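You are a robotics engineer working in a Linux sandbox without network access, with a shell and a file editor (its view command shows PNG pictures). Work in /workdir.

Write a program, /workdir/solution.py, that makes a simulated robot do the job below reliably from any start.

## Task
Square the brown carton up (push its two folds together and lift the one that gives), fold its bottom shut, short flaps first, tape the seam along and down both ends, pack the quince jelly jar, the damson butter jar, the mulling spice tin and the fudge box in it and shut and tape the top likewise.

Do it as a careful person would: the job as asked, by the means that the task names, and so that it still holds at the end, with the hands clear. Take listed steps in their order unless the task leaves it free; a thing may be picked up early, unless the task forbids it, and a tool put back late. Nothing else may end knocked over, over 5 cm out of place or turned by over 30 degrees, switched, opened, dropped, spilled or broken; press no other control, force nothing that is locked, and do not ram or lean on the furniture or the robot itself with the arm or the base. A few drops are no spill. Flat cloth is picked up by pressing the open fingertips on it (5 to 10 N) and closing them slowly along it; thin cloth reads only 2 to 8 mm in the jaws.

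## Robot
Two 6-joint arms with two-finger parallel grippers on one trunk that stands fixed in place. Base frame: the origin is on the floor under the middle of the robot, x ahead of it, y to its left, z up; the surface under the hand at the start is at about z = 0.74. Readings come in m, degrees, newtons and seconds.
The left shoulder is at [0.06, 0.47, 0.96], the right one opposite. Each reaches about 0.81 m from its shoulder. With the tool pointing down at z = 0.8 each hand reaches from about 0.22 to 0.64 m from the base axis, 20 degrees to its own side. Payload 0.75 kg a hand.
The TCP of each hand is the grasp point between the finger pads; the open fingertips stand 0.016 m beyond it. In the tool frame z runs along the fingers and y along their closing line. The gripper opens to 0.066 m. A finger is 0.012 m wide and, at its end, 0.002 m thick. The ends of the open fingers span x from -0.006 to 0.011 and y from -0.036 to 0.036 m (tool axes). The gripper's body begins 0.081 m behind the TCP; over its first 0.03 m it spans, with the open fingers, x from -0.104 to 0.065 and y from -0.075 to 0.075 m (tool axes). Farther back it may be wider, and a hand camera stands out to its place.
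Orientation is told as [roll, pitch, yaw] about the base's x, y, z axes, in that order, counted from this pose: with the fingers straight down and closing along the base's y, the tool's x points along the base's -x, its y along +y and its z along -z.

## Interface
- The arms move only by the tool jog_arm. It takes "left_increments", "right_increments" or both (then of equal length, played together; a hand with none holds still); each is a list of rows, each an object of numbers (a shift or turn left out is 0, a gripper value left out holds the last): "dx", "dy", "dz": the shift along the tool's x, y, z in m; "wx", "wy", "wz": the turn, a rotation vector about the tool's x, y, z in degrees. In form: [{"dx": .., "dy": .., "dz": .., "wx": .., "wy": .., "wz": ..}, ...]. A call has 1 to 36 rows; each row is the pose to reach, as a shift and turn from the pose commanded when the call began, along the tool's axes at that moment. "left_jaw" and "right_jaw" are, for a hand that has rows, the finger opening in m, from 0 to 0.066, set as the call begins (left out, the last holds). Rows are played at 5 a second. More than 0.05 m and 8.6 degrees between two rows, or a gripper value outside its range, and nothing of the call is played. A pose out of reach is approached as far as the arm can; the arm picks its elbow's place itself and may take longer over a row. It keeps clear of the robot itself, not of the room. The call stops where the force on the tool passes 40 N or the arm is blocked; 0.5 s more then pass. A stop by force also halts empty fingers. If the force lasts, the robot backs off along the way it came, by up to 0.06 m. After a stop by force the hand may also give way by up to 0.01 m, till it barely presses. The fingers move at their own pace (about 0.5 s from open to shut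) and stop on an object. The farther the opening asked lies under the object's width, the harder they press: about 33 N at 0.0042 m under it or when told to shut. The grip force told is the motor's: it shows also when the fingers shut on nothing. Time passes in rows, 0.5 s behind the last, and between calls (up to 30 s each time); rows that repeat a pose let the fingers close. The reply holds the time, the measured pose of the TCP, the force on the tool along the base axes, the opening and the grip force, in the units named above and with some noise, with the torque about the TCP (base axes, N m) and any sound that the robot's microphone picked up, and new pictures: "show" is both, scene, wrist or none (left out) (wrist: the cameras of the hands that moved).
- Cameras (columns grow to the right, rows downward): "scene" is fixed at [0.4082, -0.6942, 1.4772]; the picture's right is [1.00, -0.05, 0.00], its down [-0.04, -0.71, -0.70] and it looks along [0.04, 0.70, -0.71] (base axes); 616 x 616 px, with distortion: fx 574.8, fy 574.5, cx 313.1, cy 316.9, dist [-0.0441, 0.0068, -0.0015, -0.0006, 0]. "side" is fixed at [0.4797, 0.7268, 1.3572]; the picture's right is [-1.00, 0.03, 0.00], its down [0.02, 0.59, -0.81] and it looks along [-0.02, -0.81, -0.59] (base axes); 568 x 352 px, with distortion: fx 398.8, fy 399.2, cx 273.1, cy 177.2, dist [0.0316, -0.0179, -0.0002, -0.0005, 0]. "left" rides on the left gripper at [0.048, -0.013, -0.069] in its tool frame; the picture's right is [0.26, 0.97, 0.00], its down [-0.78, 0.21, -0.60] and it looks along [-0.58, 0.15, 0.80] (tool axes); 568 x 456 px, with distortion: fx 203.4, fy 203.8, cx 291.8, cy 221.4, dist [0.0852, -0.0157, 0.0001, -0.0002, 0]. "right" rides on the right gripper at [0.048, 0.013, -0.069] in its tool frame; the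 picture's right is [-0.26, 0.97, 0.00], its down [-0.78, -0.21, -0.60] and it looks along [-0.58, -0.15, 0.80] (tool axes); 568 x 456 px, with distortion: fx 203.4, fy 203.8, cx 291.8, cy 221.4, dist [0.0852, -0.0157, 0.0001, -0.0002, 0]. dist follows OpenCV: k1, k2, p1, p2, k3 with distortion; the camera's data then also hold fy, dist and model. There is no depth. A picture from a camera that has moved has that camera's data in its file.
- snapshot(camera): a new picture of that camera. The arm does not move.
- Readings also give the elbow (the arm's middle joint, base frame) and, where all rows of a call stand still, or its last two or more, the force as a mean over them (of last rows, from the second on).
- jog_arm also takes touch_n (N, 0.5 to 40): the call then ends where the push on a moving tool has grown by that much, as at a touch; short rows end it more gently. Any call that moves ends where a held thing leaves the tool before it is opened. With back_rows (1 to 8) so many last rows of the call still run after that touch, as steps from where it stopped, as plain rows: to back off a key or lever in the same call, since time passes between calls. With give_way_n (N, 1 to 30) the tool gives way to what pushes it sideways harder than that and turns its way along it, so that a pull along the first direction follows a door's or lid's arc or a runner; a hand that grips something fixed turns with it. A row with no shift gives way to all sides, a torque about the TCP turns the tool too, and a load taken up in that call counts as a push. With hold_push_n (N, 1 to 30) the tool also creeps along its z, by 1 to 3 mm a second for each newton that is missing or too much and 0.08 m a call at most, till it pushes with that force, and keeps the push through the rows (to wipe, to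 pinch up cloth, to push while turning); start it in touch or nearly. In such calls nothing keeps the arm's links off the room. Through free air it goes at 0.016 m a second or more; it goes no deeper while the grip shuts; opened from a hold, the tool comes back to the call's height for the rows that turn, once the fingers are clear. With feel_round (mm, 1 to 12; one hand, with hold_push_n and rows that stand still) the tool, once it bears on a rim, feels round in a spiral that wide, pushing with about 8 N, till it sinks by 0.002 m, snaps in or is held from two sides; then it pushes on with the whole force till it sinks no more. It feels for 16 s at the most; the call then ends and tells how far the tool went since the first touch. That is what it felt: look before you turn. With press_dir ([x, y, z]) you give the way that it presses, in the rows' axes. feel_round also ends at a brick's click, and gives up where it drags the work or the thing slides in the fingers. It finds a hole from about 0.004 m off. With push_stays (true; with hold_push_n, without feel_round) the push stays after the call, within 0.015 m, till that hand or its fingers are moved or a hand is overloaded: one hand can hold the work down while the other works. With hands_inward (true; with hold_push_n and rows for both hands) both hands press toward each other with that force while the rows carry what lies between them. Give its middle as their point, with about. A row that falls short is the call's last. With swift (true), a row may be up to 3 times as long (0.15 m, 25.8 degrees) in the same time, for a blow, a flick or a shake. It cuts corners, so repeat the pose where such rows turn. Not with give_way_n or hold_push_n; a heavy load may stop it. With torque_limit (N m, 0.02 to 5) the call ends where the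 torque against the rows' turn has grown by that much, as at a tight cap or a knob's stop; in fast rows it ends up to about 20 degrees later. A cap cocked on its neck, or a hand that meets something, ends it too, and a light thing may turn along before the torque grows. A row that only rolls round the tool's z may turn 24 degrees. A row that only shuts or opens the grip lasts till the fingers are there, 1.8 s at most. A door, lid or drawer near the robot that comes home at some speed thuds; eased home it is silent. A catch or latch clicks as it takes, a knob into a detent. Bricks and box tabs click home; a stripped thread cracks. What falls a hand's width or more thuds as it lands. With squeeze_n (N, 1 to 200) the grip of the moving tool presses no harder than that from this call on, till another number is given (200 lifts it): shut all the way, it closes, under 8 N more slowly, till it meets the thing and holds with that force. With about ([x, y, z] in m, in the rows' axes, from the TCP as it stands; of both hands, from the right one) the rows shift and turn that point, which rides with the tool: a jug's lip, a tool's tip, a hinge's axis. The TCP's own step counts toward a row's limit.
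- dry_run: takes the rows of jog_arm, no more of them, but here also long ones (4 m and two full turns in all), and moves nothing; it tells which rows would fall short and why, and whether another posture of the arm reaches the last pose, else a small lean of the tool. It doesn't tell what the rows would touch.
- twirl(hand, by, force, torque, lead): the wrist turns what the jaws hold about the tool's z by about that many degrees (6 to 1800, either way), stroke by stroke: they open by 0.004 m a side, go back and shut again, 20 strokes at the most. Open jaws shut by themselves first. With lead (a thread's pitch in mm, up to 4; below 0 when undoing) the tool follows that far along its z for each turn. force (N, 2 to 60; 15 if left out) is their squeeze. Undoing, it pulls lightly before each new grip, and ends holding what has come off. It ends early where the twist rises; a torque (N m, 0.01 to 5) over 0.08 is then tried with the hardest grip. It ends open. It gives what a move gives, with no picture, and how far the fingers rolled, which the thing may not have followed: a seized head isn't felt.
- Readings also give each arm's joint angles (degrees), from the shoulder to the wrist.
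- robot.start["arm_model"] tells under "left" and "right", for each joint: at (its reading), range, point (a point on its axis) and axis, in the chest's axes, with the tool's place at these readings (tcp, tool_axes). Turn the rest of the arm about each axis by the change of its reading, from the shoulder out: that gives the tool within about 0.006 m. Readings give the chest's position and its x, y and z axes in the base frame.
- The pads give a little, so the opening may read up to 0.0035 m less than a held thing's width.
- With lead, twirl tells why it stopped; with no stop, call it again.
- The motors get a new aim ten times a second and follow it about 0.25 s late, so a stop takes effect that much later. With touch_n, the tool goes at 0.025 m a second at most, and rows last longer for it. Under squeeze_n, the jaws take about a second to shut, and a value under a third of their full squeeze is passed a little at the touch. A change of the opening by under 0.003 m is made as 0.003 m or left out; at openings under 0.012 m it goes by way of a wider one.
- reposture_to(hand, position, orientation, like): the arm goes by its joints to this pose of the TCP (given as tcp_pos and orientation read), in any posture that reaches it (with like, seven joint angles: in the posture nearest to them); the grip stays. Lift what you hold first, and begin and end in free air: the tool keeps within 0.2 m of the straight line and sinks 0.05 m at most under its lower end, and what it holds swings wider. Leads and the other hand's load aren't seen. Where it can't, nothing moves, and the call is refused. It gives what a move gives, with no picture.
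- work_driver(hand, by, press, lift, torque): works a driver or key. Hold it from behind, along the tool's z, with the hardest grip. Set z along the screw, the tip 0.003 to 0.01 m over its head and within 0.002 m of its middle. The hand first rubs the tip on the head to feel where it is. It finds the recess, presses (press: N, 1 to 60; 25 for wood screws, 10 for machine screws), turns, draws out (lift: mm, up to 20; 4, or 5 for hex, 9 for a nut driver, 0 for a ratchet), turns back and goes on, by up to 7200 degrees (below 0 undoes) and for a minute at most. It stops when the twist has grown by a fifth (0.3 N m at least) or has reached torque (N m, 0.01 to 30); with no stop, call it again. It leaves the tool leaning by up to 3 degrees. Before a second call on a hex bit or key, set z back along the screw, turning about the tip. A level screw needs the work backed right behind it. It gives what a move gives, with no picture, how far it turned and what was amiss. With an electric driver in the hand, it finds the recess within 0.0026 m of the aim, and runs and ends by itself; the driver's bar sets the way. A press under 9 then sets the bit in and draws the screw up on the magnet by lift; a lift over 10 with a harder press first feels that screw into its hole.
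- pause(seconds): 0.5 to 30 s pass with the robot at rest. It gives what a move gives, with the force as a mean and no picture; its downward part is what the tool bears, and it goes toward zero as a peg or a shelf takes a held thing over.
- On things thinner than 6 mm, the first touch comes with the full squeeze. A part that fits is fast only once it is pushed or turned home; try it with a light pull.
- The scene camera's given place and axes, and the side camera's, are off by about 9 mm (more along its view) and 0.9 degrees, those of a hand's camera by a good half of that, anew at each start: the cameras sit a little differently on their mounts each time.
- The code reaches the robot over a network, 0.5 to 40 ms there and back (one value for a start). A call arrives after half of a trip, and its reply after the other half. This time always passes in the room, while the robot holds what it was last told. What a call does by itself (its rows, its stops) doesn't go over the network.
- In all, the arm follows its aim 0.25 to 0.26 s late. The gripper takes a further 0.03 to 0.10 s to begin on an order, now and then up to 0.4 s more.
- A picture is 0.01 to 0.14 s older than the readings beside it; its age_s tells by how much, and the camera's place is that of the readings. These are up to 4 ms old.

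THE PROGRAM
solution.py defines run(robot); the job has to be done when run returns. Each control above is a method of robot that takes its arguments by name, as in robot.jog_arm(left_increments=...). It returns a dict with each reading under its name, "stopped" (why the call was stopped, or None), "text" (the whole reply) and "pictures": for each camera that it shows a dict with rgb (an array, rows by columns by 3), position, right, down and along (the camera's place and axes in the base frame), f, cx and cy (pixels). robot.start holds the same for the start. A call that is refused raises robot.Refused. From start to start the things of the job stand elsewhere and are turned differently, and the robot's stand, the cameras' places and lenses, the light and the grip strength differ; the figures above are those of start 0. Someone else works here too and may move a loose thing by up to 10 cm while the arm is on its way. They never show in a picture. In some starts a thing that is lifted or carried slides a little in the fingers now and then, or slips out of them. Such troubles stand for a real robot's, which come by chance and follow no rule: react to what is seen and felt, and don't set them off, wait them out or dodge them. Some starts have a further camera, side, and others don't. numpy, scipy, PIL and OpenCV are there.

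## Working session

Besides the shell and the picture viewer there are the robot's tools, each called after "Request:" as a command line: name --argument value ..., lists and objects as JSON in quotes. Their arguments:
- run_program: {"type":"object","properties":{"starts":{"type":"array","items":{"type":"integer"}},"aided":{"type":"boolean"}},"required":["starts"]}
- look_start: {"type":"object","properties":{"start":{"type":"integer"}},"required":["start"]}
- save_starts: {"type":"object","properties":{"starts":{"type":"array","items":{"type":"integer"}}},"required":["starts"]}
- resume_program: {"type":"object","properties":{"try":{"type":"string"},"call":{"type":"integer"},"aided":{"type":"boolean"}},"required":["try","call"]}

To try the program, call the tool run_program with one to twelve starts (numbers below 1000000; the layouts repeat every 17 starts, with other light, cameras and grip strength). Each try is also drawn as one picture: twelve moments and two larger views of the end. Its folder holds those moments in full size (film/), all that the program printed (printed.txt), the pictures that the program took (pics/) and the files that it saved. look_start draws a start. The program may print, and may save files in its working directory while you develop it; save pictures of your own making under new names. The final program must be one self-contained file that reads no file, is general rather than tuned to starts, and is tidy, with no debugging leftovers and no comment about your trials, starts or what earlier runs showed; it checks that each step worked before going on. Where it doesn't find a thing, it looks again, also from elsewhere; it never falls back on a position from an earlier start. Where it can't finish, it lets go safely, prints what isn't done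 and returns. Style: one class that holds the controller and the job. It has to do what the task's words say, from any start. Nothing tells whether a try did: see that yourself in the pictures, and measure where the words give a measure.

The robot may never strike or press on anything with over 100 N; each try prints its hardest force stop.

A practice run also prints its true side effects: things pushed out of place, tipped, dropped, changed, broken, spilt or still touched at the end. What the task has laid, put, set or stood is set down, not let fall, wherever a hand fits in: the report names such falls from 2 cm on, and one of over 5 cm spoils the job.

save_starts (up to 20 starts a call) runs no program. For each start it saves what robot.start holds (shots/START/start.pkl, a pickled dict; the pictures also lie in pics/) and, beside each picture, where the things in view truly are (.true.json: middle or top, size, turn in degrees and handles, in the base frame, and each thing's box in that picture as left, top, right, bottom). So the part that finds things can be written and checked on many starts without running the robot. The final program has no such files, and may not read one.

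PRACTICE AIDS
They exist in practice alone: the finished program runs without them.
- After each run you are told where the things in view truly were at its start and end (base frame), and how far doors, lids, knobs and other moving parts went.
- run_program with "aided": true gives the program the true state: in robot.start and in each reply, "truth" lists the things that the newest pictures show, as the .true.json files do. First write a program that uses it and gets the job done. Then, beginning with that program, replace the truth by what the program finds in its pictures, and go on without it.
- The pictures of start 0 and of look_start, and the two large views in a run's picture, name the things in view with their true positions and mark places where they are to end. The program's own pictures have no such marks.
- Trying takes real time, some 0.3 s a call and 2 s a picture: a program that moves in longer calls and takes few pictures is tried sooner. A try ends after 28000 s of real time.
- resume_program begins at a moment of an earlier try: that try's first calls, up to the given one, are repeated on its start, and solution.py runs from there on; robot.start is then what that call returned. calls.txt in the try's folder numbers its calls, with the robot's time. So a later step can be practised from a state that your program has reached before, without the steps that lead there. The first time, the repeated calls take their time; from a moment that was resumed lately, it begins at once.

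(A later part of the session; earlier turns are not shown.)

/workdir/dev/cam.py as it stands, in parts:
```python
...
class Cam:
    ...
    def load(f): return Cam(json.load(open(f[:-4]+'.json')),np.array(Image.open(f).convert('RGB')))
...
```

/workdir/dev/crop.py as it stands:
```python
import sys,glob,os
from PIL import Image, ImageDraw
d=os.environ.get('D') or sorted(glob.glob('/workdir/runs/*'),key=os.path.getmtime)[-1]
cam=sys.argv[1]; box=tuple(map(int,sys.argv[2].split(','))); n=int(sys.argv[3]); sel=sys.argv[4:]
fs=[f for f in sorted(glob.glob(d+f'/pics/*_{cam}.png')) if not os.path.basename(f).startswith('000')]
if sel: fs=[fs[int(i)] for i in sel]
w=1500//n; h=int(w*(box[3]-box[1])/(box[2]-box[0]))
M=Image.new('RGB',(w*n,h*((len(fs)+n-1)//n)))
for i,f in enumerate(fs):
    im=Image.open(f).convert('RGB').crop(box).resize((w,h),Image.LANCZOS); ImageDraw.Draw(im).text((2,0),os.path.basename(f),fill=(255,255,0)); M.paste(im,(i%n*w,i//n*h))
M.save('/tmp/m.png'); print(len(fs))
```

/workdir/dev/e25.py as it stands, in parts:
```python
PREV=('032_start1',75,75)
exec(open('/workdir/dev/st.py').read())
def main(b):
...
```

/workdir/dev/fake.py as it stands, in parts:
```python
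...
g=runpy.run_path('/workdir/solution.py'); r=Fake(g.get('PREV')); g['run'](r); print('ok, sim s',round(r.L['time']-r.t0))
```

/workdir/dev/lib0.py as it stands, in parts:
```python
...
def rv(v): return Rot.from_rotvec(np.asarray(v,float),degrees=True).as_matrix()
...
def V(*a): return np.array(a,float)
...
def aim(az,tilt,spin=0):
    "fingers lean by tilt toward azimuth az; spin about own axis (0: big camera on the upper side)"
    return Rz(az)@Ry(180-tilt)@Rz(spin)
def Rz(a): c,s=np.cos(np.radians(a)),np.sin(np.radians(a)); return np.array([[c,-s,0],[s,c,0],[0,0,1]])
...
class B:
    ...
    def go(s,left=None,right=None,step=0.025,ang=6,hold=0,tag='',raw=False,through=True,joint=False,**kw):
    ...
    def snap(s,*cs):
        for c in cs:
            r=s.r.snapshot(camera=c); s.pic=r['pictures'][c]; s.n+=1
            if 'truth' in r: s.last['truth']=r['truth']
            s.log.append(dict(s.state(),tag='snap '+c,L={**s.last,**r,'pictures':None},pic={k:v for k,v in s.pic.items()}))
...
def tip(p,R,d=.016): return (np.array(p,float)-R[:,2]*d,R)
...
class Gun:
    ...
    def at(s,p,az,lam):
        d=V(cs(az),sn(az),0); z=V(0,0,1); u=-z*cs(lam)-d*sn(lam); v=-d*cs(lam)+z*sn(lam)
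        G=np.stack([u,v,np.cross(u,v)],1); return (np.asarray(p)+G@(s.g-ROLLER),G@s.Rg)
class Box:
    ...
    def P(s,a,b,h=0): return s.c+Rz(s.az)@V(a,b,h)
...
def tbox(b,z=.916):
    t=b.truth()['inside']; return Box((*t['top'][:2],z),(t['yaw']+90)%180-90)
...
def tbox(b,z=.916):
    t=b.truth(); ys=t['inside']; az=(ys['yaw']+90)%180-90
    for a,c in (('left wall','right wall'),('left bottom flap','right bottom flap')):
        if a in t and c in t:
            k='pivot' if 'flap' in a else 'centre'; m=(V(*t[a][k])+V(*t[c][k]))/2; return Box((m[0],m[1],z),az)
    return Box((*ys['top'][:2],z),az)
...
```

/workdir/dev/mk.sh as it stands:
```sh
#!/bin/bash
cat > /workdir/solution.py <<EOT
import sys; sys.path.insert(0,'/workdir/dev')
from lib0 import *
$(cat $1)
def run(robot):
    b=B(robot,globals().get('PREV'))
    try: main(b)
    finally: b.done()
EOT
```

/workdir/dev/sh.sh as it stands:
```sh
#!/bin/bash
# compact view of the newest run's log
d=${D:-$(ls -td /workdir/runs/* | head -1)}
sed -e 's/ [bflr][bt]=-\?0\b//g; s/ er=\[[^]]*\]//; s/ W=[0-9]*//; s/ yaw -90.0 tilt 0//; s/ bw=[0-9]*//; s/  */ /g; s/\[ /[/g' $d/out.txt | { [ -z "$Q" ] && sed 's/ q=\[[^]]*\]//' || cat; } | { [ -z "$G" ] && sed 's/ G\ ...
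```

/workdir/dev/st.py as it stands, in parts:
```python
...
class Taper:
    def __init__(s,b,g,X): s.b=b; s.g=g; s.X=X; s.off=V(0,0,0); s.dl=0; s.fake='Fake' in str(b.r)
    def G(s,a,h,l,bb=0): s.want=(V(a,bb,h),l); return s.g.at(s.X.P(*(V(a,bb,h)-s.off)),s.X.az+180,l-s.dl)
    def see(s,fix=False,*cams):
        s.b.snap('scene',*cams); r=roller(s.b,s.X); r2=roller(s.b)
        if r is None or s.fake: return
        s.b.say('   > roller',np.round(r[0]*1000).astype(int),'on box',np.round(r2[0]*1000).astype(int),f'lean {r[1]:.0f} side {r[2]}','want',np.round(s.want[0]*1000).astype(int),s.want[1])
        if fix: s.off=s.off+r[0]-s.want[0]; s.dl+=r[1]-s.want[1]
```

View /tmp/m1.png

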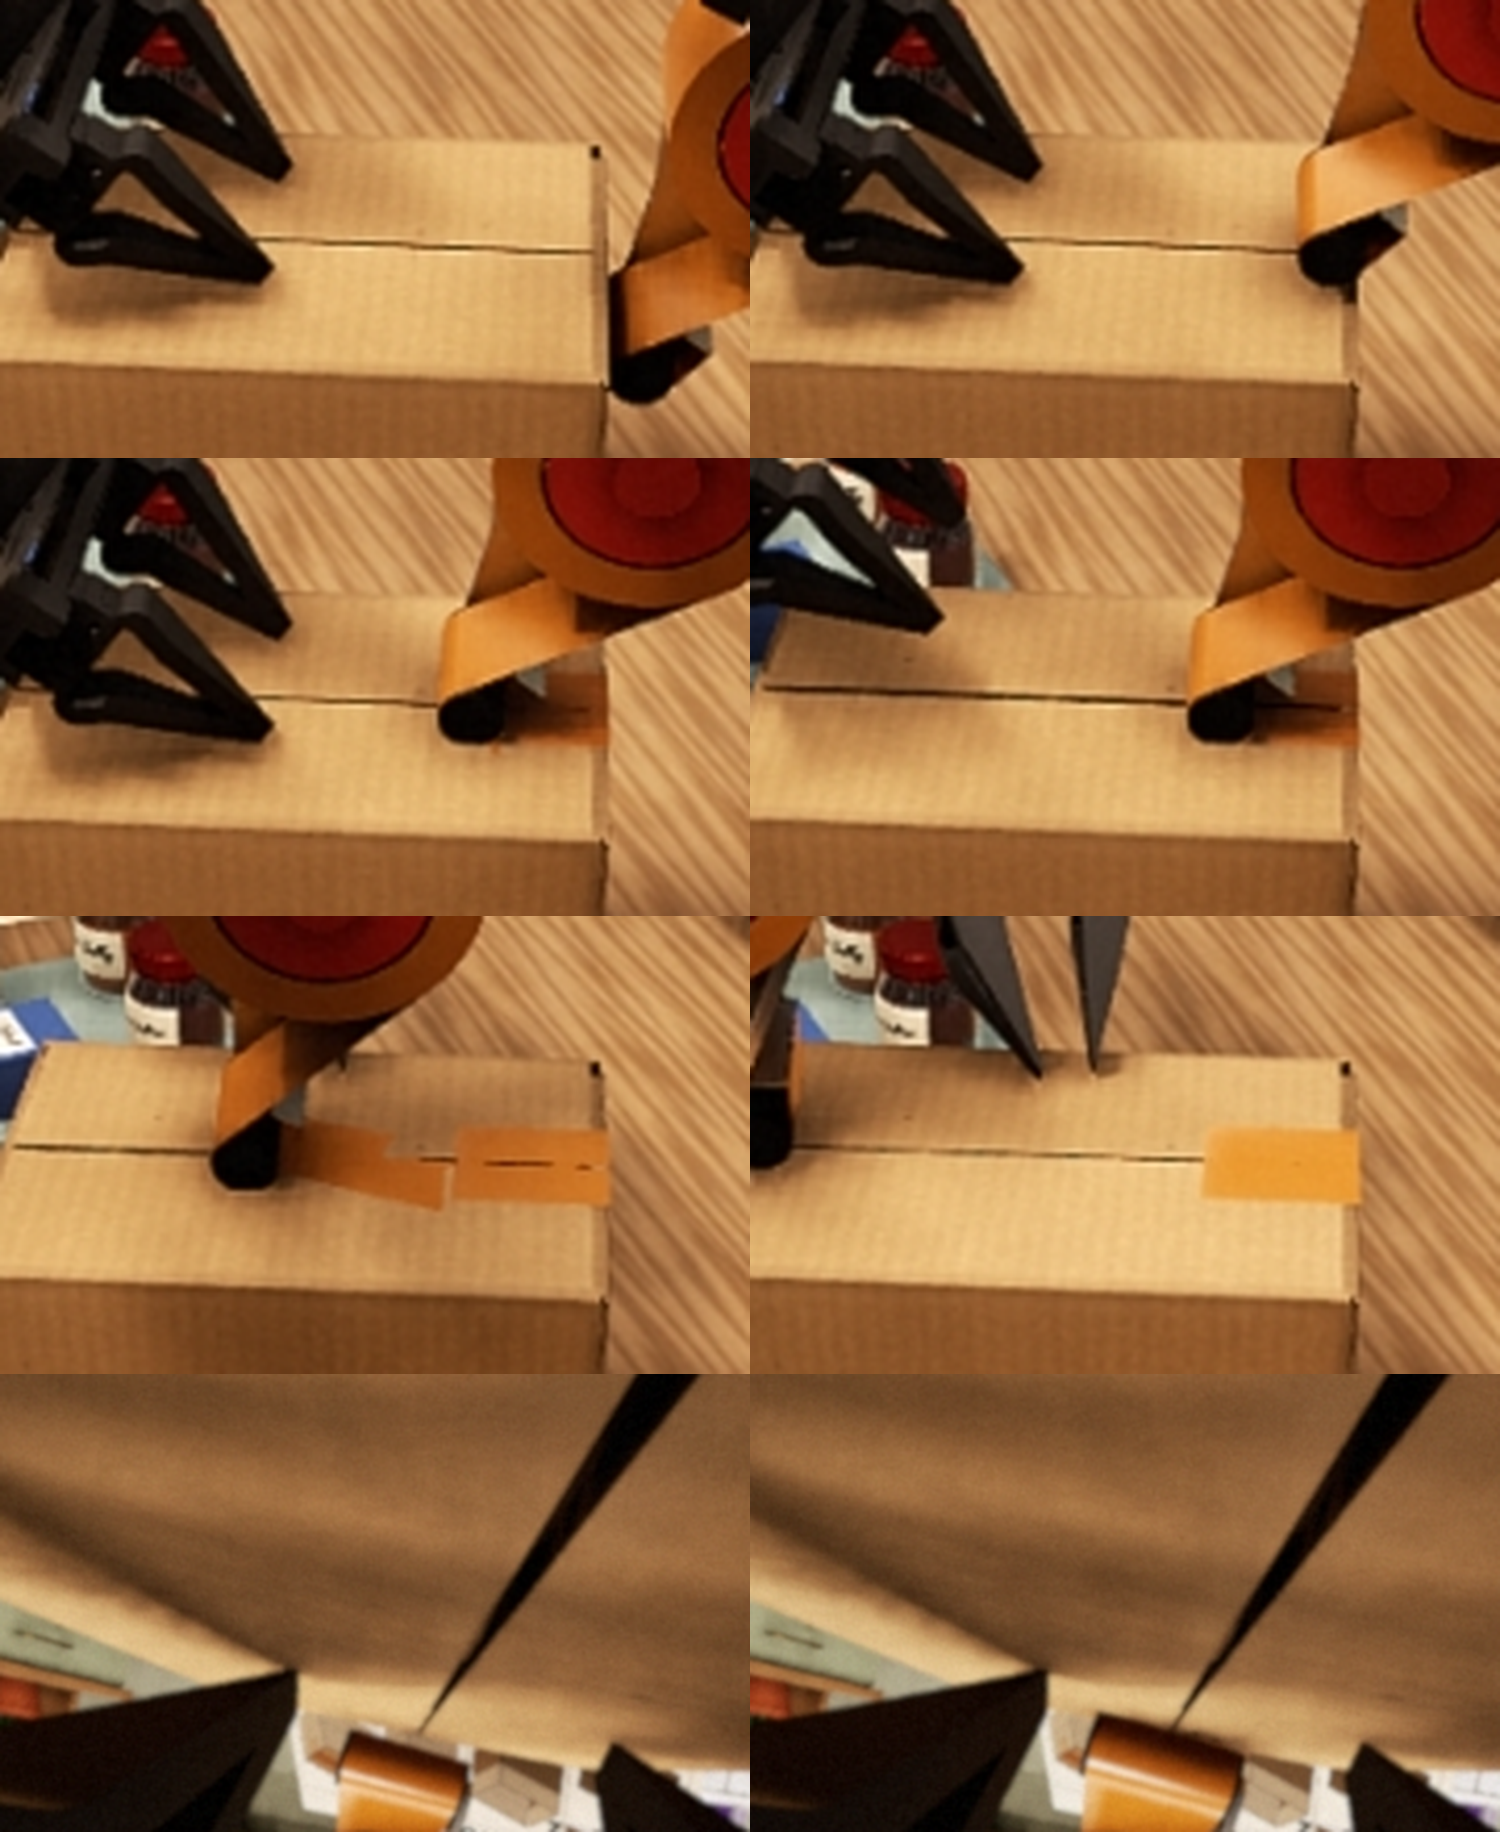

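View /tmp/m.png

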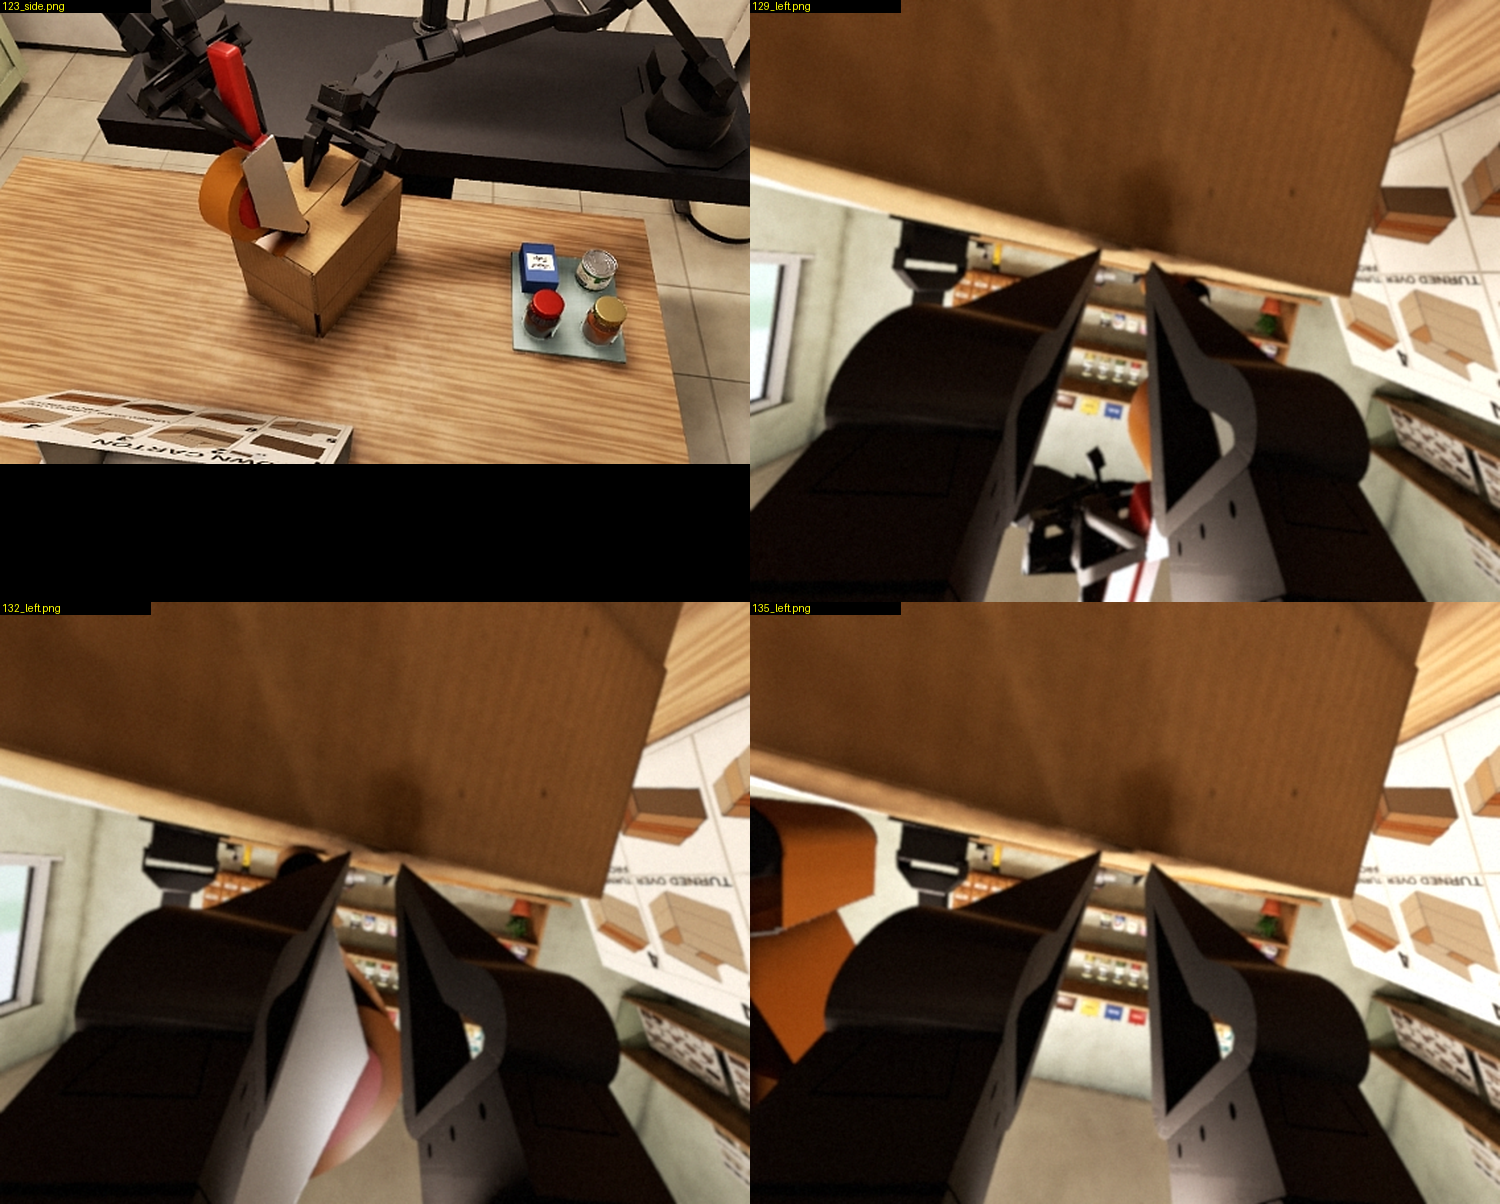

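```bash
cd /workdir; python3 - <<'EOT'
s=open('dev/st.py').read()
s=s.replace("s.off=V(0,0,0); s.dl=0;","s.off=V(0,0,0); s.dl=0; s.side=0;")
s=s.replace("return s.g.at(s.X.P(*(V(a,bb,h)-s.off)),s.X.az+180,l-s.dl)","c=s.X.P(*(V(a,bb,h)-s.off)); p,R=s.g.at(c,s.X.az+180,l-s.dl); Q=rv(-s.side*Rz(s.X.az)[:,0]); return (c+Q@(p-c),Q@R)")
s=s.replace("s.dl+=r[1]-s.want[1]","s.dl+=r[1]-s.want[1]; s.side+=r[2]")
open('dev/st.py','w').write(s)
EOT
cat > dev/e26.py <<'EOT'
PREV=('032_start1',75,75)
exec(open('/workdir/dev/st.py').read())
def main(b):
    X=tbox(b); A=X.az; R=aim(A,50); T=Taper(b,Gun(-.05,-.006,32,180),X); G=T.G
    b.go(left=[tip(X.P(-.08,0,.07),R),tip(X.P(-.02,0,.07),R),tip(X.P(-.02,0,-.04),R)],step=.02,tag='middle')
    T.off=V(0,.015,-.019); T.side=5
    b.go(right=[G(.15,-.03,0),G(.145,-.03,0)],step=.015,tag='near'); T.see(True)
    b.go(right=G(.135,-.03,0),step=.01,tag='near'); T.see(True)
    for a in (.11,.10,.09): b.go(right=G(a,-.03,0),step=.01,tag=f'press {a}'); T.see()
    b.go(right=G(.097,-.005,0),step=.005,tag='up'); T.see()
    b.go(right=[G(.10,.012,0),G(.095,.014,0),G(.085,.0,0)],step=.005,tag='edge'); T.see()
    b.go(right=[G(.06,-.003,0)],step=.008,tag='along'); T.see()
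    RL=aim(A-70,55)
    b.go(left=[tip(X.P(-.04,0,.06),R)],tag='lift')
    b.go(left=[tip(X.P(-.12,.10,.10),aim(A-30,30)),tip(X.P(-.0,.09,.06),RL)],joint=True,tag='aside')
    b.go(left=tip(X.P(-.0,.055,-.03),RL),left_jaw=.04,step=.015,tag='press'); T.see()
    for a,h,l in ((.02,-.004,8),(-.02,-.005,16),(-.06,-.008,28),(-.10,-.012,40)): b.go(right=G(a,h,l),step=.01,tag='along'); T.see()
    b.go(right=[G(-.115,-.01,42),G(-.112,-.02,45),G(-.10,-.025,45)],step=.005,tag='edge'); T.see()
    b.go(right=G(-.10,-.055,48),step=.006,tag='down'); T.see()
    for l in (38,28,18): b.go(right=G(-.11,-.055,l),step=.008,tag=f'cut {l}'); T.see()
    b.go(right=G(-.17,-.03,30),step=.01,tag='off'); T.see()
    b.go(right=G(-.16,.06,30),left=tip(X.P(-.03,.13,.15),aim(A-70,40)),step=.02,tag='up'); b.snap('scene','left','side')
    b.go(right=G(.0,.1,10,-.15),joint=True,tag='clear')
    b.go(left=tip(X.P(-.18,.02,.05),aim(A,50)),joint=True,left_jaw=.066,tag='look'); b.snap('left','scene','side')
EOT
bash dev/mk.sh dev/e26.py; python3 dev/fake.py; grep -A1 -E '^\[' /tmp/fk/out.txt | grep -E 'q=|FAST' | sed 's/e=.*q=/q=/' | tail -15; grep FAST /tmp/fk/out.txt
```

```text
ok, sim s 51
   l p=[ 0.437 -0.045  0.996] q=[  42   38   61 -125  -56  101]
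   l p=[ 0.42  -0.077  0.902] q=[  45   47   64 -118  -47   92]
   r p=[ 0.416 -0.144  1.138] q=[ 35  -6  98  29  39 -48]
   r p=[ 0.357 -0.114  1.135] q=[ 49 -11 105   6  30 -27]
   r p=[ 0.288 -0.078  1.116] q=[ 68 -12 110 -38  31  12]
   r p=[ 0.22  -0.041  1.093] q=[ 85  -6 111 -65  44  36]
   r p=[ 0.207 -0.039  1.08 ] q=[ 89  -5 114 -73  46  42]
   r p=[ 0.199 -0.033  1.033] q=[ 91   1 118 -81  48  51]
   r p=[ 0.216 -0.04   1.068] q=[ 85  -5 116 -71  40  46]
   r p=[ 0.245 -0.053  1.081] q=[ 77  -9 115 -56  31  37]
   r p=[ 0.274 -0.068  1.089] q=[ 68 -11 114 -33  24  18]
   r p=[ 0.185 -0.021  1.093] q=[ 89  -4 107 -58  45  40]
   l p=[0.426 0.005 1.097] q=[  42   32   45 -147  -78  124]
   r p=[ 0.324 -0.265  1.233] q=[ 22 -29 100  31  64 -49]
   l p=[ 0.23  -0.032  0.996] q=[ 86  18  93 -57  51  89]
```

Request:
resume_program --try "032_start1" --call 75 --aided true

```text
start 1: the program ran to its end; ended at 186 s after 50 calls; force stops 0; side effects: gift gun is still touched; picture: runs/034_start1/film.png
truly, at the start (base frame, m): brown carton middle [0.42, -0.14, 0.742], turned -90.0 degrees; quince jelly jar middle [0.458, 0.311, 0.784], turned -84.0 degrees; brown carton inside top [0.375, -0.14, 0.818], turned -90.0 degrees; damson butter jar middle [0.459, 0.221, 0.784], turned -84.0 degrees; mulling spice tin middle [0.358, 0.31, 0.773], turned -98.0 degrees; fudge box middle [0.359, 0.22, 0.766], turned -87.0 degrees; brown carton left bottom flap middle [0.335, -0.105, 0.748], turned to 0.0 degrees (shut 90.0, open 0.0); brown carton front bottom flap middle [0.331, -0.14, 0.742], turned to 0.0 degrees (shut 90.0, open 0.0); preserves board middle [0.409, 0.265, 0.744], turned -90.0 degrees; brown carton left wall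 middle [0.42, -0.105, 0.748], turned to 2.0 degrees (shut 90.0, open 0.0); brown carton back bottom flap middle [0.331, -0.29, 0.751], turned to 0.0 degrees (shut 90.0, open 0.0); brown carton right bottom flap middle [0.335, -0.325, 0.744], turned to -0.0 degrees (shut 90.0, open 0.0); brown carton back wall middle [0.42, -0.29, 0.751], turned to 178.0 degrees (shut 90.0, open 0.0); brown carton left top flap middle [0.505, -0.105, 0.748], turned to 0.0 degrees (shut 90.0, open 0.0); brown carton front top flap middle [0.509, -0.14, 0.742], turned to 0.0 degrees (shut 90.0, open 0.0); brown carton right wall middle [0.42, -0.325, 0.744], turned to 2.0 degrees (shut 90.0, open 0.0)
truly, at the end (base frame, m): brown carton middle [0.358, -0.203, 0.866], turned -27.0 degrees; quince jelly jar middle [0.458, 0.311, 0.784], turned -84.0 degrees; brown carton inside top [0.394, -0.135, 0.911], turned -27.0 degrees; damson butter jar middle [0.459, 0.221, 0.784], turned -84.0 degrees; mulling spice tin middle [0.358, 0.31, 0.773], turned -98.0 degrees; fudge box middle [0.359, 0.22, 0.766], turned -87.0 degrees; red tape gun middle [0.349, -0.283, 1.169], turned -23.0 degrees; brown carton left bottom flap middle [0.328, -0.101, 0.913], turned to 90.0 degrees (shut 90.0, open 0.0); brown carton left wall middle [0.294, -0.084, 0.866], turned to 89.9 degrees (shut 90.0, open 0.0); brown carton back bottom flap middle [0.411, -0.101, 0.917], turned to 90.3 degrees (shut 90.0, open 0.0); brown carton front bottom flap middle [0.376, -0.169, 0.917], turned to 90.3 degrees (shut 90.0, open 0.0); brown carton left top flap middle [0.294, -0.084, 0.782], turned to -0.1 degrees (shut 90.0, open 0.0); brown carton back wall middle [0.429, -0.067, 0.866], turned to 90.1 degrees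 (shut 90.0, open 0.0); brown carton right bottom flap middle [0.459, -0.169, 0.913], turned to 90.0 degrees (shut 90.0, open 0.0); brown carton back top flap middle [0.429, -0.067, 0.778], turned to 0.2 degrees (shut 90.0, open 0.0); brown carton front top flap middle [0.358, -0.204, 0.778], turned to -0.2 degrees (shut 90.0, open 0.0)
truly, parts that move: brown carton left bottom flap turns from 90 (shut) to 0 (open) degrees: 0 at the start, 0 to 90 on the way, 90 at the end; brown carton front bottom flap turns from 90 (shut) to 0 (open) degrees: 0 at the start, 0 to 90.3 on the way, 90.3 at the end; brown carton left wall turns from 90 (shut) to 0 (open) degrees: 2 at the start, 2 to 91.4 on the way, 89.9 at the end; brown carton back bottom flap turns from 90 (shut) to 0 (open) degrees: 0 at the start, 0 to 90.3 on the way, 90.3 at the end; brown carton right bottom flap turns from 90 (shut) to 0 (open) degrees: -0 at the start, -0 to 90 on the way, 90 at the end; brown carton back wall turns from 90 (shut) to 0 (open) degrees: 178 at the start, 88.6 to 178 on the way, 90.1 at the end; brown carton left top flap turns from 90 (shut) to 0 (open) degrees: 0 at the start, -0.1 to 0 on the way, -0.1 at the end; brown carton front top flap turns from 90 (shut) to 0 (open) degrees: 0 at the start, -1.4 to 0 on the way, -0.2 at the end
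```

```bash
cd /workdir; cat > dev/s3.sh <<'EOT'
C=${C:-330} bash /workdir/dev/sh.sh | sed 's/ tilt 90//; s/ p=\[[^]]*\]//g; s/ [lrbf]b=90//g; s/ [lr]w=9[01]//g; s/ on box \[[^]]*\]//'
EOT
bash dev/s3.sh; python3 dev/crop.py scene 120,180,420,400 4
```

```text
[76] middle t=139.1 C[0.358, -0.203, 0.866] yaw -27.0 | l e=[5 -8 49] F=[2 -7 23] w=0.0658 g=0
[77] near t=140.2 C[0.358, -0.203, 0.866] yaw -27.0 | r e=[2 1 -13] F=[21 5 0] w=0.0218 g=33 | > roller [147 1 -31] lean 1 side 0 want [145 0 -30] 0
[79] near t=141.0 C[0.358, -0.203, 0.866] yaw -27.0 | r e=[2 0 -13] F=[22 4 0] w=0.0218 g=32 | > roller [137 0 -30] lean 1 side 0 want [135 0 -30] 0
[81] press 0.11 t=142.1 C[0.358, -0.203, 0.866] yaw -27.0 | r e=[7 -7 -11] F=[24 3 0] w=0.0218 g=33 | > heard: rip | > roller [128 -4 -30] lean 3 side 0 want [110 0 -30] 0
[83] press 0.1 t=142.8 C[0.358, -0.203, 0.866] yaw -27.0 | r e=[9 -8 -10] F=[24 2 0] w=0.0223 g=33 | > roller [128 -2 -30] lean 5 side 1 want [100 0 -30] 0
[85] press 0.09 t=143.6 C[0.358, -0.203, 0.866] yaw -27.0 | r e=[9 -9 -9] F=[24 2 0] w=0.023 g=33 | > roller [127 -3 -30] lean 8 side 1 want [90 0 -30] 0
[87] up t=145.3 C[0.358, -0.203, 0.866] yaw -27.0 | r e=[3 -5 -8] F=[-13 -7 -12] w=0.0228 g=34 | > heard: rip | > roller [127 0 -4] lean 8 side 1 want [97 0 -5] 0
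[89] edge t=147.9 C[0.358, -0.203, 0.866] yaw -27.0 | r e=[0 0 4] F=[17 4 9] w=0.0218 g=33 | > heard: rip | > roller [86 5 14] lean 0 side 2 want [85 0 0] 0
[91] along t=149.2 C[0.358, -0.203, 0.866] yaw -27.0 | r e=[1 0 7] F=[15 4 10] w=0.0218 g=33 | > heard: rip | > roller [61 5 15] lean 1 side 2 want [60 0 -3] 0
[93] lift t=150.8 C[0.358, -0.203, 0.866] yaw -27.0 | l e=[0 0 -7] F=[1 0 -8] w=0.0658 g=0
[94] aside t=154.5 C[0.358, -0.203, 0.866] yaw -27.0 | l e=[-2 2 0] F=[-17 15 -2] w=0.0658 g=0
[95] press t=156.4 C[0.358, -0.203, 0.866] yaw -27.0 | l e=[3 -6 41] F=[-6 7 20] w=0.0396 g=0 | > roller [60 4 15] lean 1 side 2 want [60 0 -3] 0
[97] along t=158.4 C[0.358, -0.203, 0.866] yaw -27.0 | r e=[0 -1 6] F=[12 6 9] w=0.0218 g=33 | > heard: rip | > roller [23 6 15] lean 9 side 2 want [20 0 -4] 8
[99] along t=160.4 C[0.358, -0.203, 0.866] yaw -27.0 | r e=[1 0 3] F=[10 8 8] w=0.0218 g=33 | > heard: rip | > roller [-14 8 15] lean 17 side 2 want [-20 0 -5] 16
[101] along t=162.7 C[0.358, -0.203, 0.866] yaw -27.0 | r e=[-1 -2 4] F=[2 2 3] w=0.0218 g=34 | > heard: rip, rip | > roller [-61 7 16] lean 28 side 2 want [-60 0 -8] 28
[103] along t=164.8 C[0.358, -0.203, 0.866] yaw -27.0 | r e=[1 -1 2] F=[2 -3 4] w=0.0218 g=33 | > heard: rip | > roller [-98 6 14] lean 41 side 1 want [-100 0 -12] 40
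[105] edge t=167.8 C[0.358, -0.203, 0.866] yaw -27.0 | r e=[-9 3 -9] F=[-5 17 -1] w=0.0221 g=33 | > roller [-126 2 -21] lean 40 side 1 want [-100 0 -25] 45
[107] down t=169.7 C[0.358, -0.203, 0.866] yaw -27.0 | r e=[-9 2 -6] F=[-3 3 2] w=0.0221 g=33 | > heard: snap, rip, snap | > roller [-123 -4 -45] lean 44 side 0 want [-100 0 -55] 48
[109] cut 38 t=171.1 C[0.358, -0.203, 0.866] yaw -27.0 | r e=[-5 0 -12] F=[-2 2 -14] w=0.0221 g=33 | > roller [-128 -6 -51] lean 34 side -1 want [-110 0 -55] 38
[111] cut 28 t=172.6 C[0.358, -0.203, 0.866] yaw -27.0 | r e=[-7 2 -7] F=[-4 4 -8] w=0.0221 g=33 | > roller [-134 -5 -46] lean 24 side -1 want [-110 0 -55] 28
[113] cut 18 t=174.2 C[0.358, -0.203, 0.866] yaw -27.0 | r e=[-10 5 -2] F=[-7 3 -7] w=0.0221 g=33 | > roller [-140 -1 -40] lean 13 side 0 want [-110 0 -55] 18
[115] off t=176.9 C[0.358, -0.203, 0.866] yaw -27.0 | r e=[-2 -2 -8] F=[1 -13 -8] w=0.0221 g=32 | > roller [-184 -1 -21] lean 26 side 0 want [-170 0 -30] 30
[117] up t=179.5 C[0.358, -0.203, 0.866] yaw -27.0 | l e=[0 0 -3] F=[-11 10 -10] w=0.0398 g=0 | r e=[-3 1 -11] F=[0 1 -12] w=0.0221 g=33
[121] clear t=182.5 C[0.358, -0.203, 0.866] yaw -27.0 | r e=[2 1 -7] F=[9 5 5] w=0.0218 g=33
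[122] look t=186.2 C[0.358, -0.203, 0.866] yaw -27.0 | l e=[1 -1 -3] F=[2 -19 -2] w=0.0658 g=0
22
```

View /tmp/m.png

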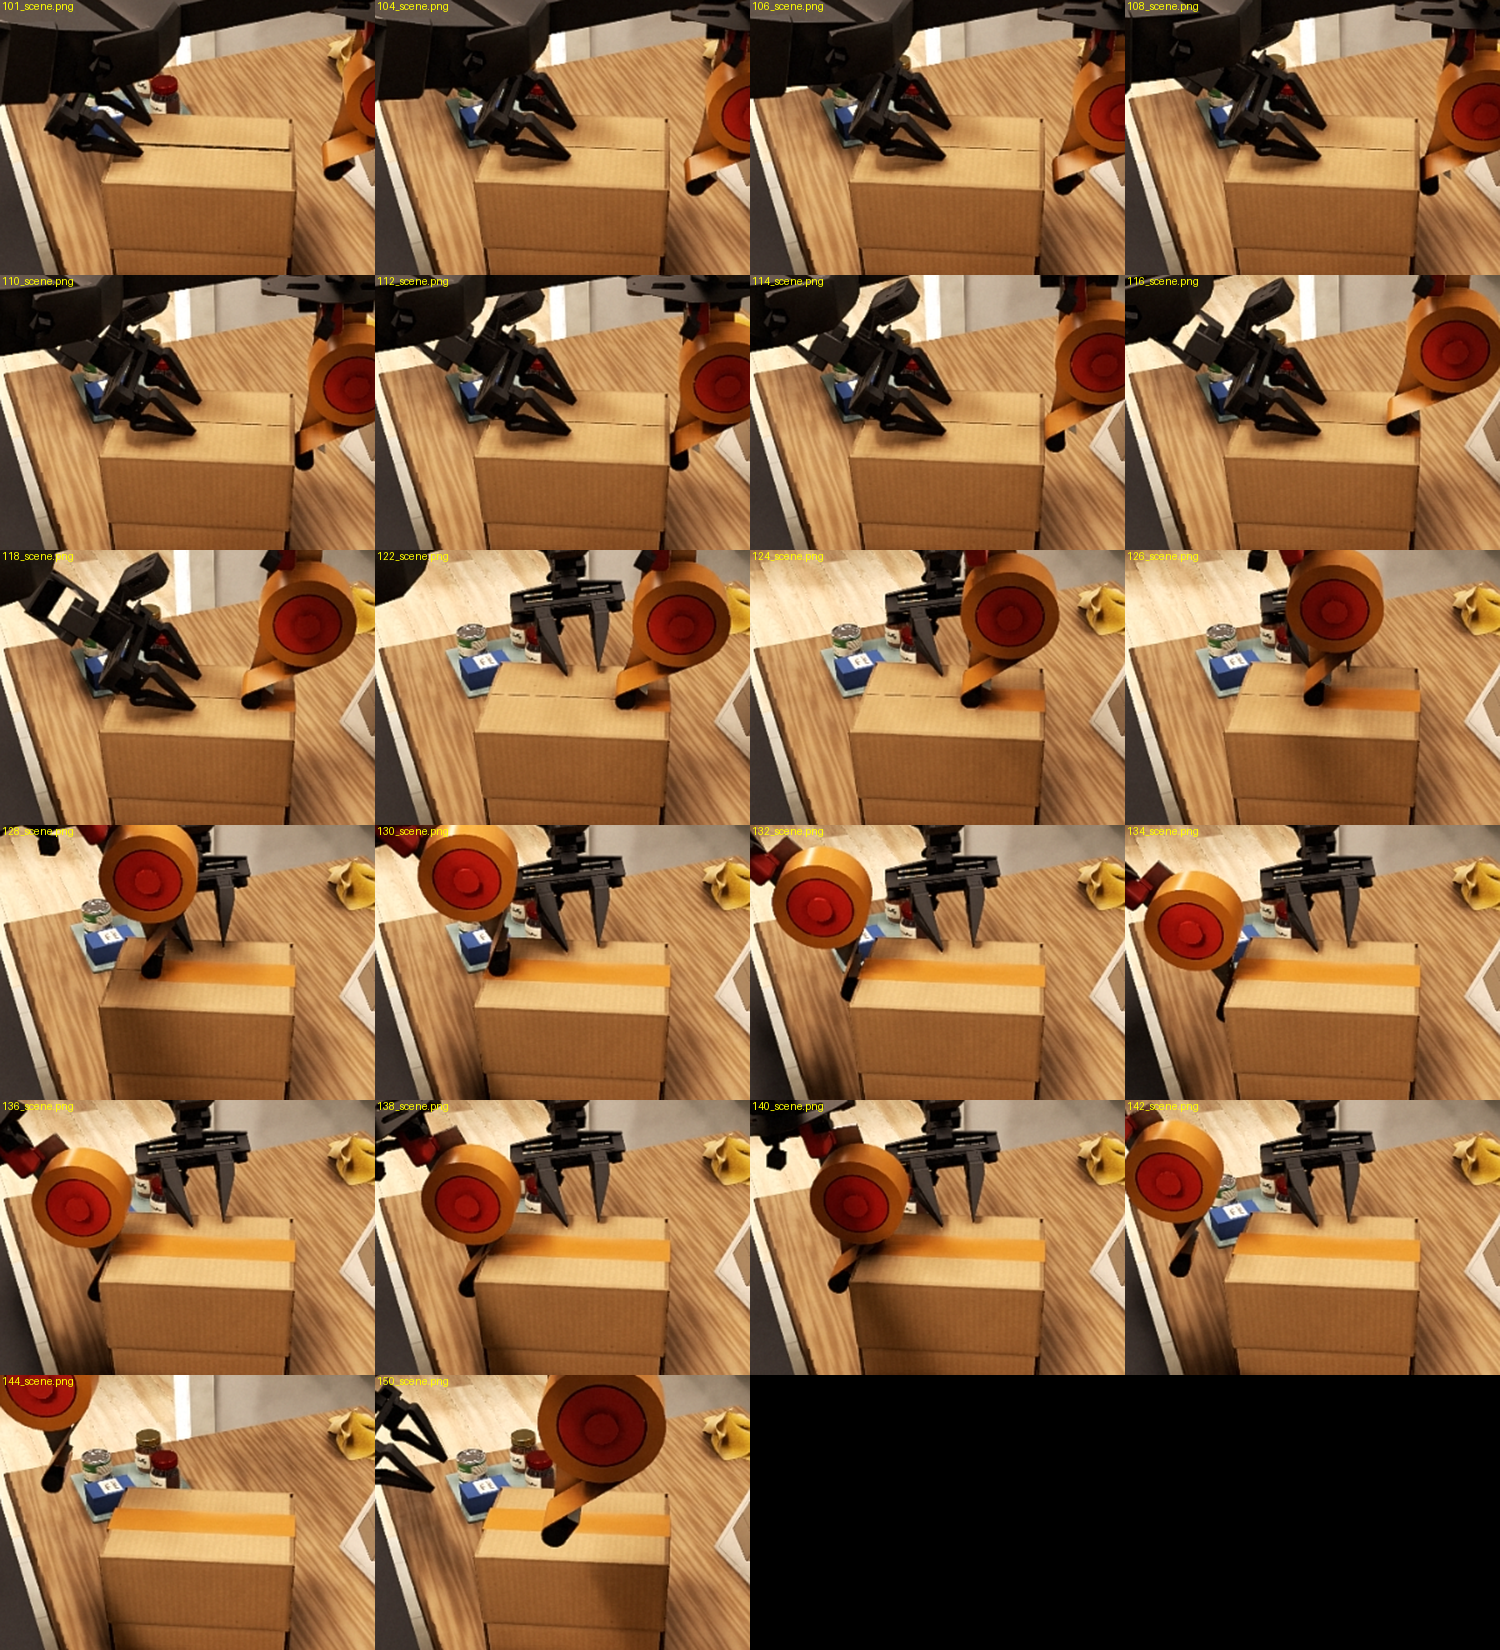

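```bash
cd /workdir; ls runs/034_start1/pics | grep -E 'left.png|side.png' | tr '\n' ' '; python3 - <<'EOT'
from PIL import Image
import glob
d='runs/034_start1/pics/'
L=sorted(glob.glob(d+'*_left.png')); S=sorted(glob.glob(d+'*_side.png'))
ims=[Image.open(L[-1]).resize((750,602),Image.LANCZOS),Image.open(S[0]).crop((140,80,340,260)).resize((669,602),Image.LANCZOS)]
ims+=[Image.open(d+f'{n}_scene.png').crop((140,190,300,350)).resize((500,500),Image.LANCZOS) for n in (132,134,142)]
M=Image.new('RGB',(1500,1102))
M.paste(ims[0],(0,0)); M.paste(ims[1],(750,0))
for i,im in enumerate(ims[2:]): M.paste(im,(i*500,602))
M.save('/tmp/m.png')
EOT
```

```text
145_left.png 146_side.png 149_left.png 151_side.png 
```

View /tmp/m.png

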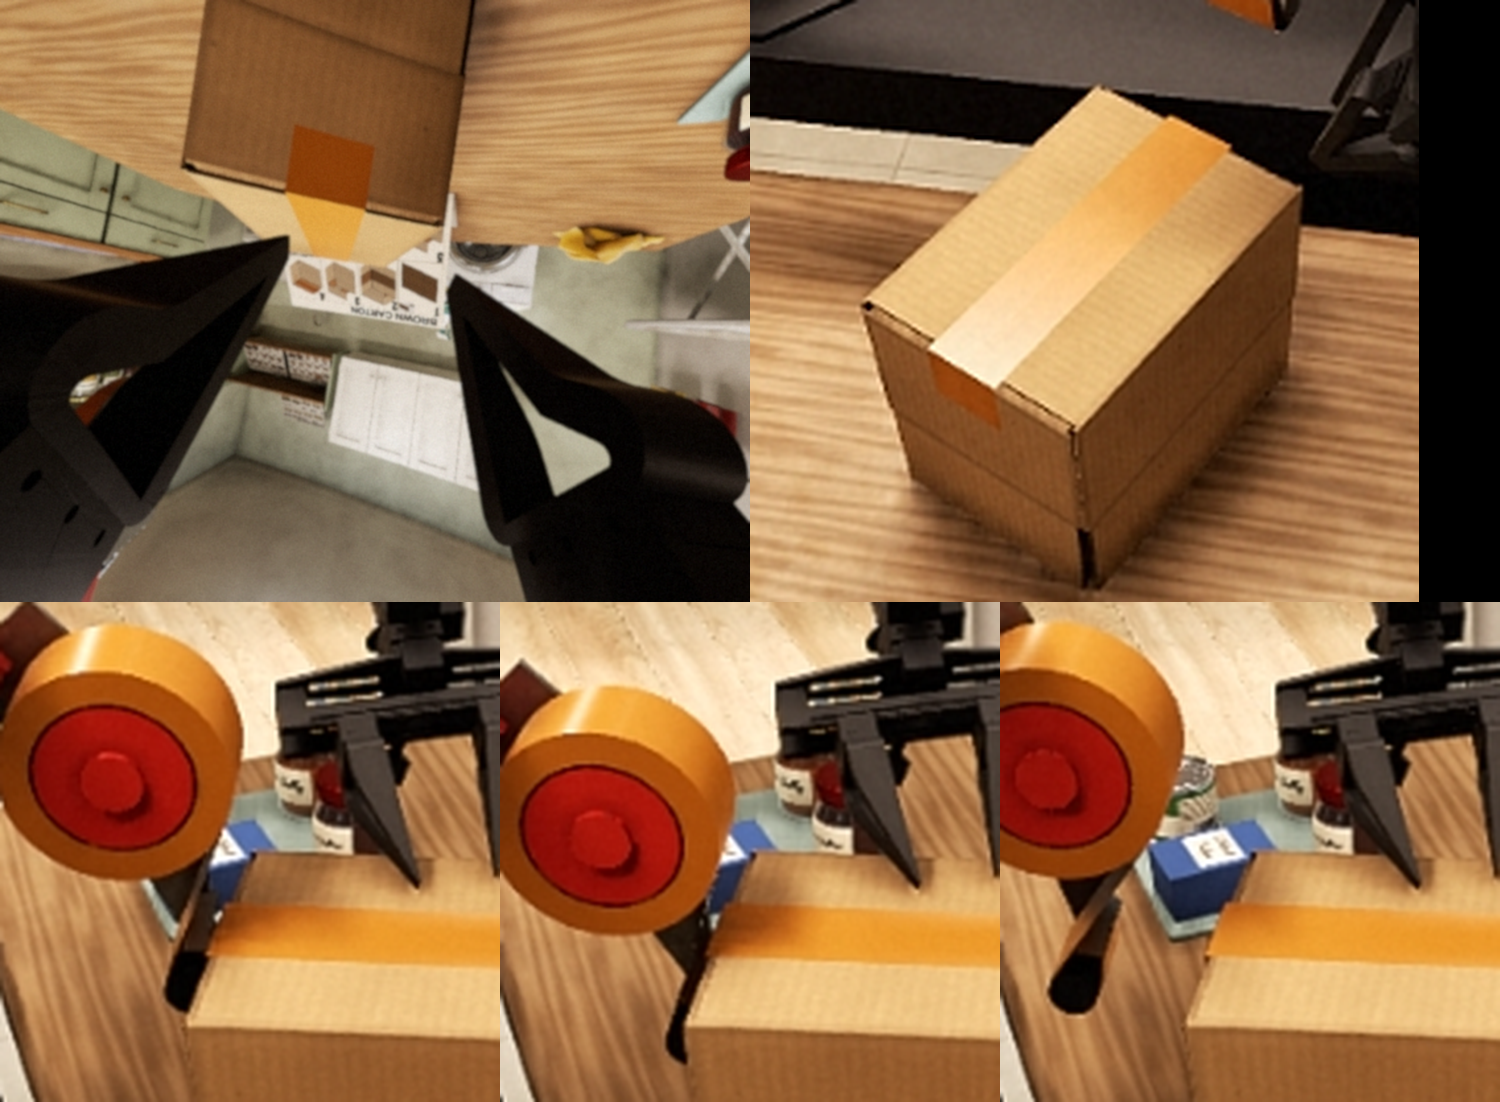

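```bash
cd /workdir; python3 - <<'EOT'
import json,glob,pickle,numpy as np
for k in range(17):
    T={}
    for f in glob.glob(f'shots/{k}/pics/*.true.json'):
        for t in json.load(open(f))['things']: T[t['name']]=t
    S=pickle.load(open(f'shots/{k}/start.pkl','rb'))
    g=lambda n: (f"({T[n]['centre'][0]:.2f},{T[n]['centre'][1]:.2f},{T[n]['yaw']:.0f})" if n in T else '-')
    print(k,'C',g('brown carton'),'B',g('preserves board'),'Q',g('quince jelly jar'),'D',g('damson butter jar'),'T',g('mulling spice tin'),'F',g('fudge box'),'G',g('red tape gun'),'cam',np.round(S['pictures']['scene']['position'],2),'side' in S['pictures'])
EOT
python3 dev/mont.py n=6 w=250 $(for k in $(seq 0 16); do echo shots/$k/pics/000_scene.png; done)
```

```text
0 C (0.47,-0.14,-90) B - Q (0.62,0.32,-86) D (0.61,0.23,-86) T (0.52,0.32,-100) F (0.51,0.23,-89) G - cam [ 0.41 -0.69  1.48] True
1 C (0.42,-0.14,-90) B (0.41,0.27,-90) Q (0.46,0.31,-84) D (0.46,0.22,-84) T (0.36,0.31,-98) F (0.36,0.22,-87) G - cam [ 0.15 -0.78  1.38] True
2 C (0.47,-0.19,-90) B (0.47,0.22,148) Q (0.49,0.15,154) D (0.41,0.20,154) T (0.54,0.24,140) F (0.46,0.28,151) G - cam [ 0.3  -0.72  1.48] True
3 C (0.37,-0.19,-90) B (0.43,0.22,76) Q (0.37,0.18,82) D (0.40,0.27,82) T (0.47,0.16,68) F (0.49,0.25,79) G - cam [-0.19  0.71  2.24] True
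4 C (0.37,-0.04,-90) B (0.40,0.31,-85) Q (0.45,0.36,-79) D (0.45,0.27,-79) T (0.35,0.35,-93) F (0.35,0.26,-82) G - cam [0.11 1.07 1.54] True
5 C (0.42,-0.14,-90) B (0.48,0.25,-102) Q (0.54,0.29,-96) D (0.52,0.20,-96) T (0.44,0.31,-110) F (0.42,0.22,-99) G - cam [0.26 0.72 1.35] True
6 C (0.37,-0.14,-90) B - Q (0.35,0.19,-173) D (0.26,0.18,-173) T (0.35,0.29,173) F (0.26,0.28,-176) G - cam [ 0.32 -0.73  1.45] True
7 C (0.47,-0.09,-90) B (0.51,0.32,-107) Q (0.57,0.35,-101) D (0.55,0.26,-101) T (0.48,0.38,-115) F (0.45,0.29,-104) G - cam [ 0.31 -0.68  1.42] True
8 C (0.42,-0.14,-90) B - Q (0.51,0.24,-85) D (0.51,0.15,-85) T (0.41,0.25,-99) F (0.41,0.16,-88) G - cam [ 0.17 -0.71  1.41] True
9 C (0.37,-0.19,-90) B (0.38,0.19,93) Q (0.33,0.15,99) D (0.32,0.24,99) T (0.43,0.15,85) F (0.42,0.24,96) G - cam [ 0.24 -0.76  1.51] True
10 C (0.37,-0.24,-90) B (0.35,0.17,-121) Q (0.42,0.18,-115) D (0.38,0.11,-115) T (0.34,0.23,-129) F (0.29,0.16,-118) G - cam [ 0.32 -0.86  1.42] True
11 C (0.42,-0.04,-90) B (0.39,0.36,170) Q (0.42,0.30,176) D (0.33,0.32,176) T (0.44,0.40,162) F (0.35,0.42,173) G - cam [ 0.36 -0.64  1.42] True
12 C (0.37,-0.19,-90) B (0.39,0.20,101) Q (0.35,0.14,107) D (0.34,0.23,107) T (0.45,0.16,93) F (0.43,0.25,104) G - cam [ 0.59 -0.55  1.62] True
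13 C (0.37,-0.24,-90) B (0.45,0.15,-95) Q (0.51,0.19,-89) D (0.50,0.10,-89) T (0.41,0.20,-103) F (0.40,0.11,-92) G - cam [-0.12  0.44  1.91] True
14 C (0.47,-0.14,-90) B (0.45,0.25,88) Q (0.40,0.20,94) D (0.40,0.29,94) T (0.50,0.20,80) F (0.50,0.29,91) G - cam [ 0.23 -0.76  1.36] True
15 C (0.37,-0.09,-90) B (0.50,0.31,85) Q (0.44,0.27,91) D (0.45,0.36,91) T (0.54,0.26,77) F (0.55,0.35,88) G - cam [ 0.22 -0.61  1.48] True
16 C (0.37,-0.19,-90) B (0.40,0.13,-90) Q (0.45,0.17,-84) D (0.45,0.09,-84) T (0.35,0.17,-98) F (0.35,0.09,-87) G - cam [ 0.17 -0.78  1.4 ] True
17
```

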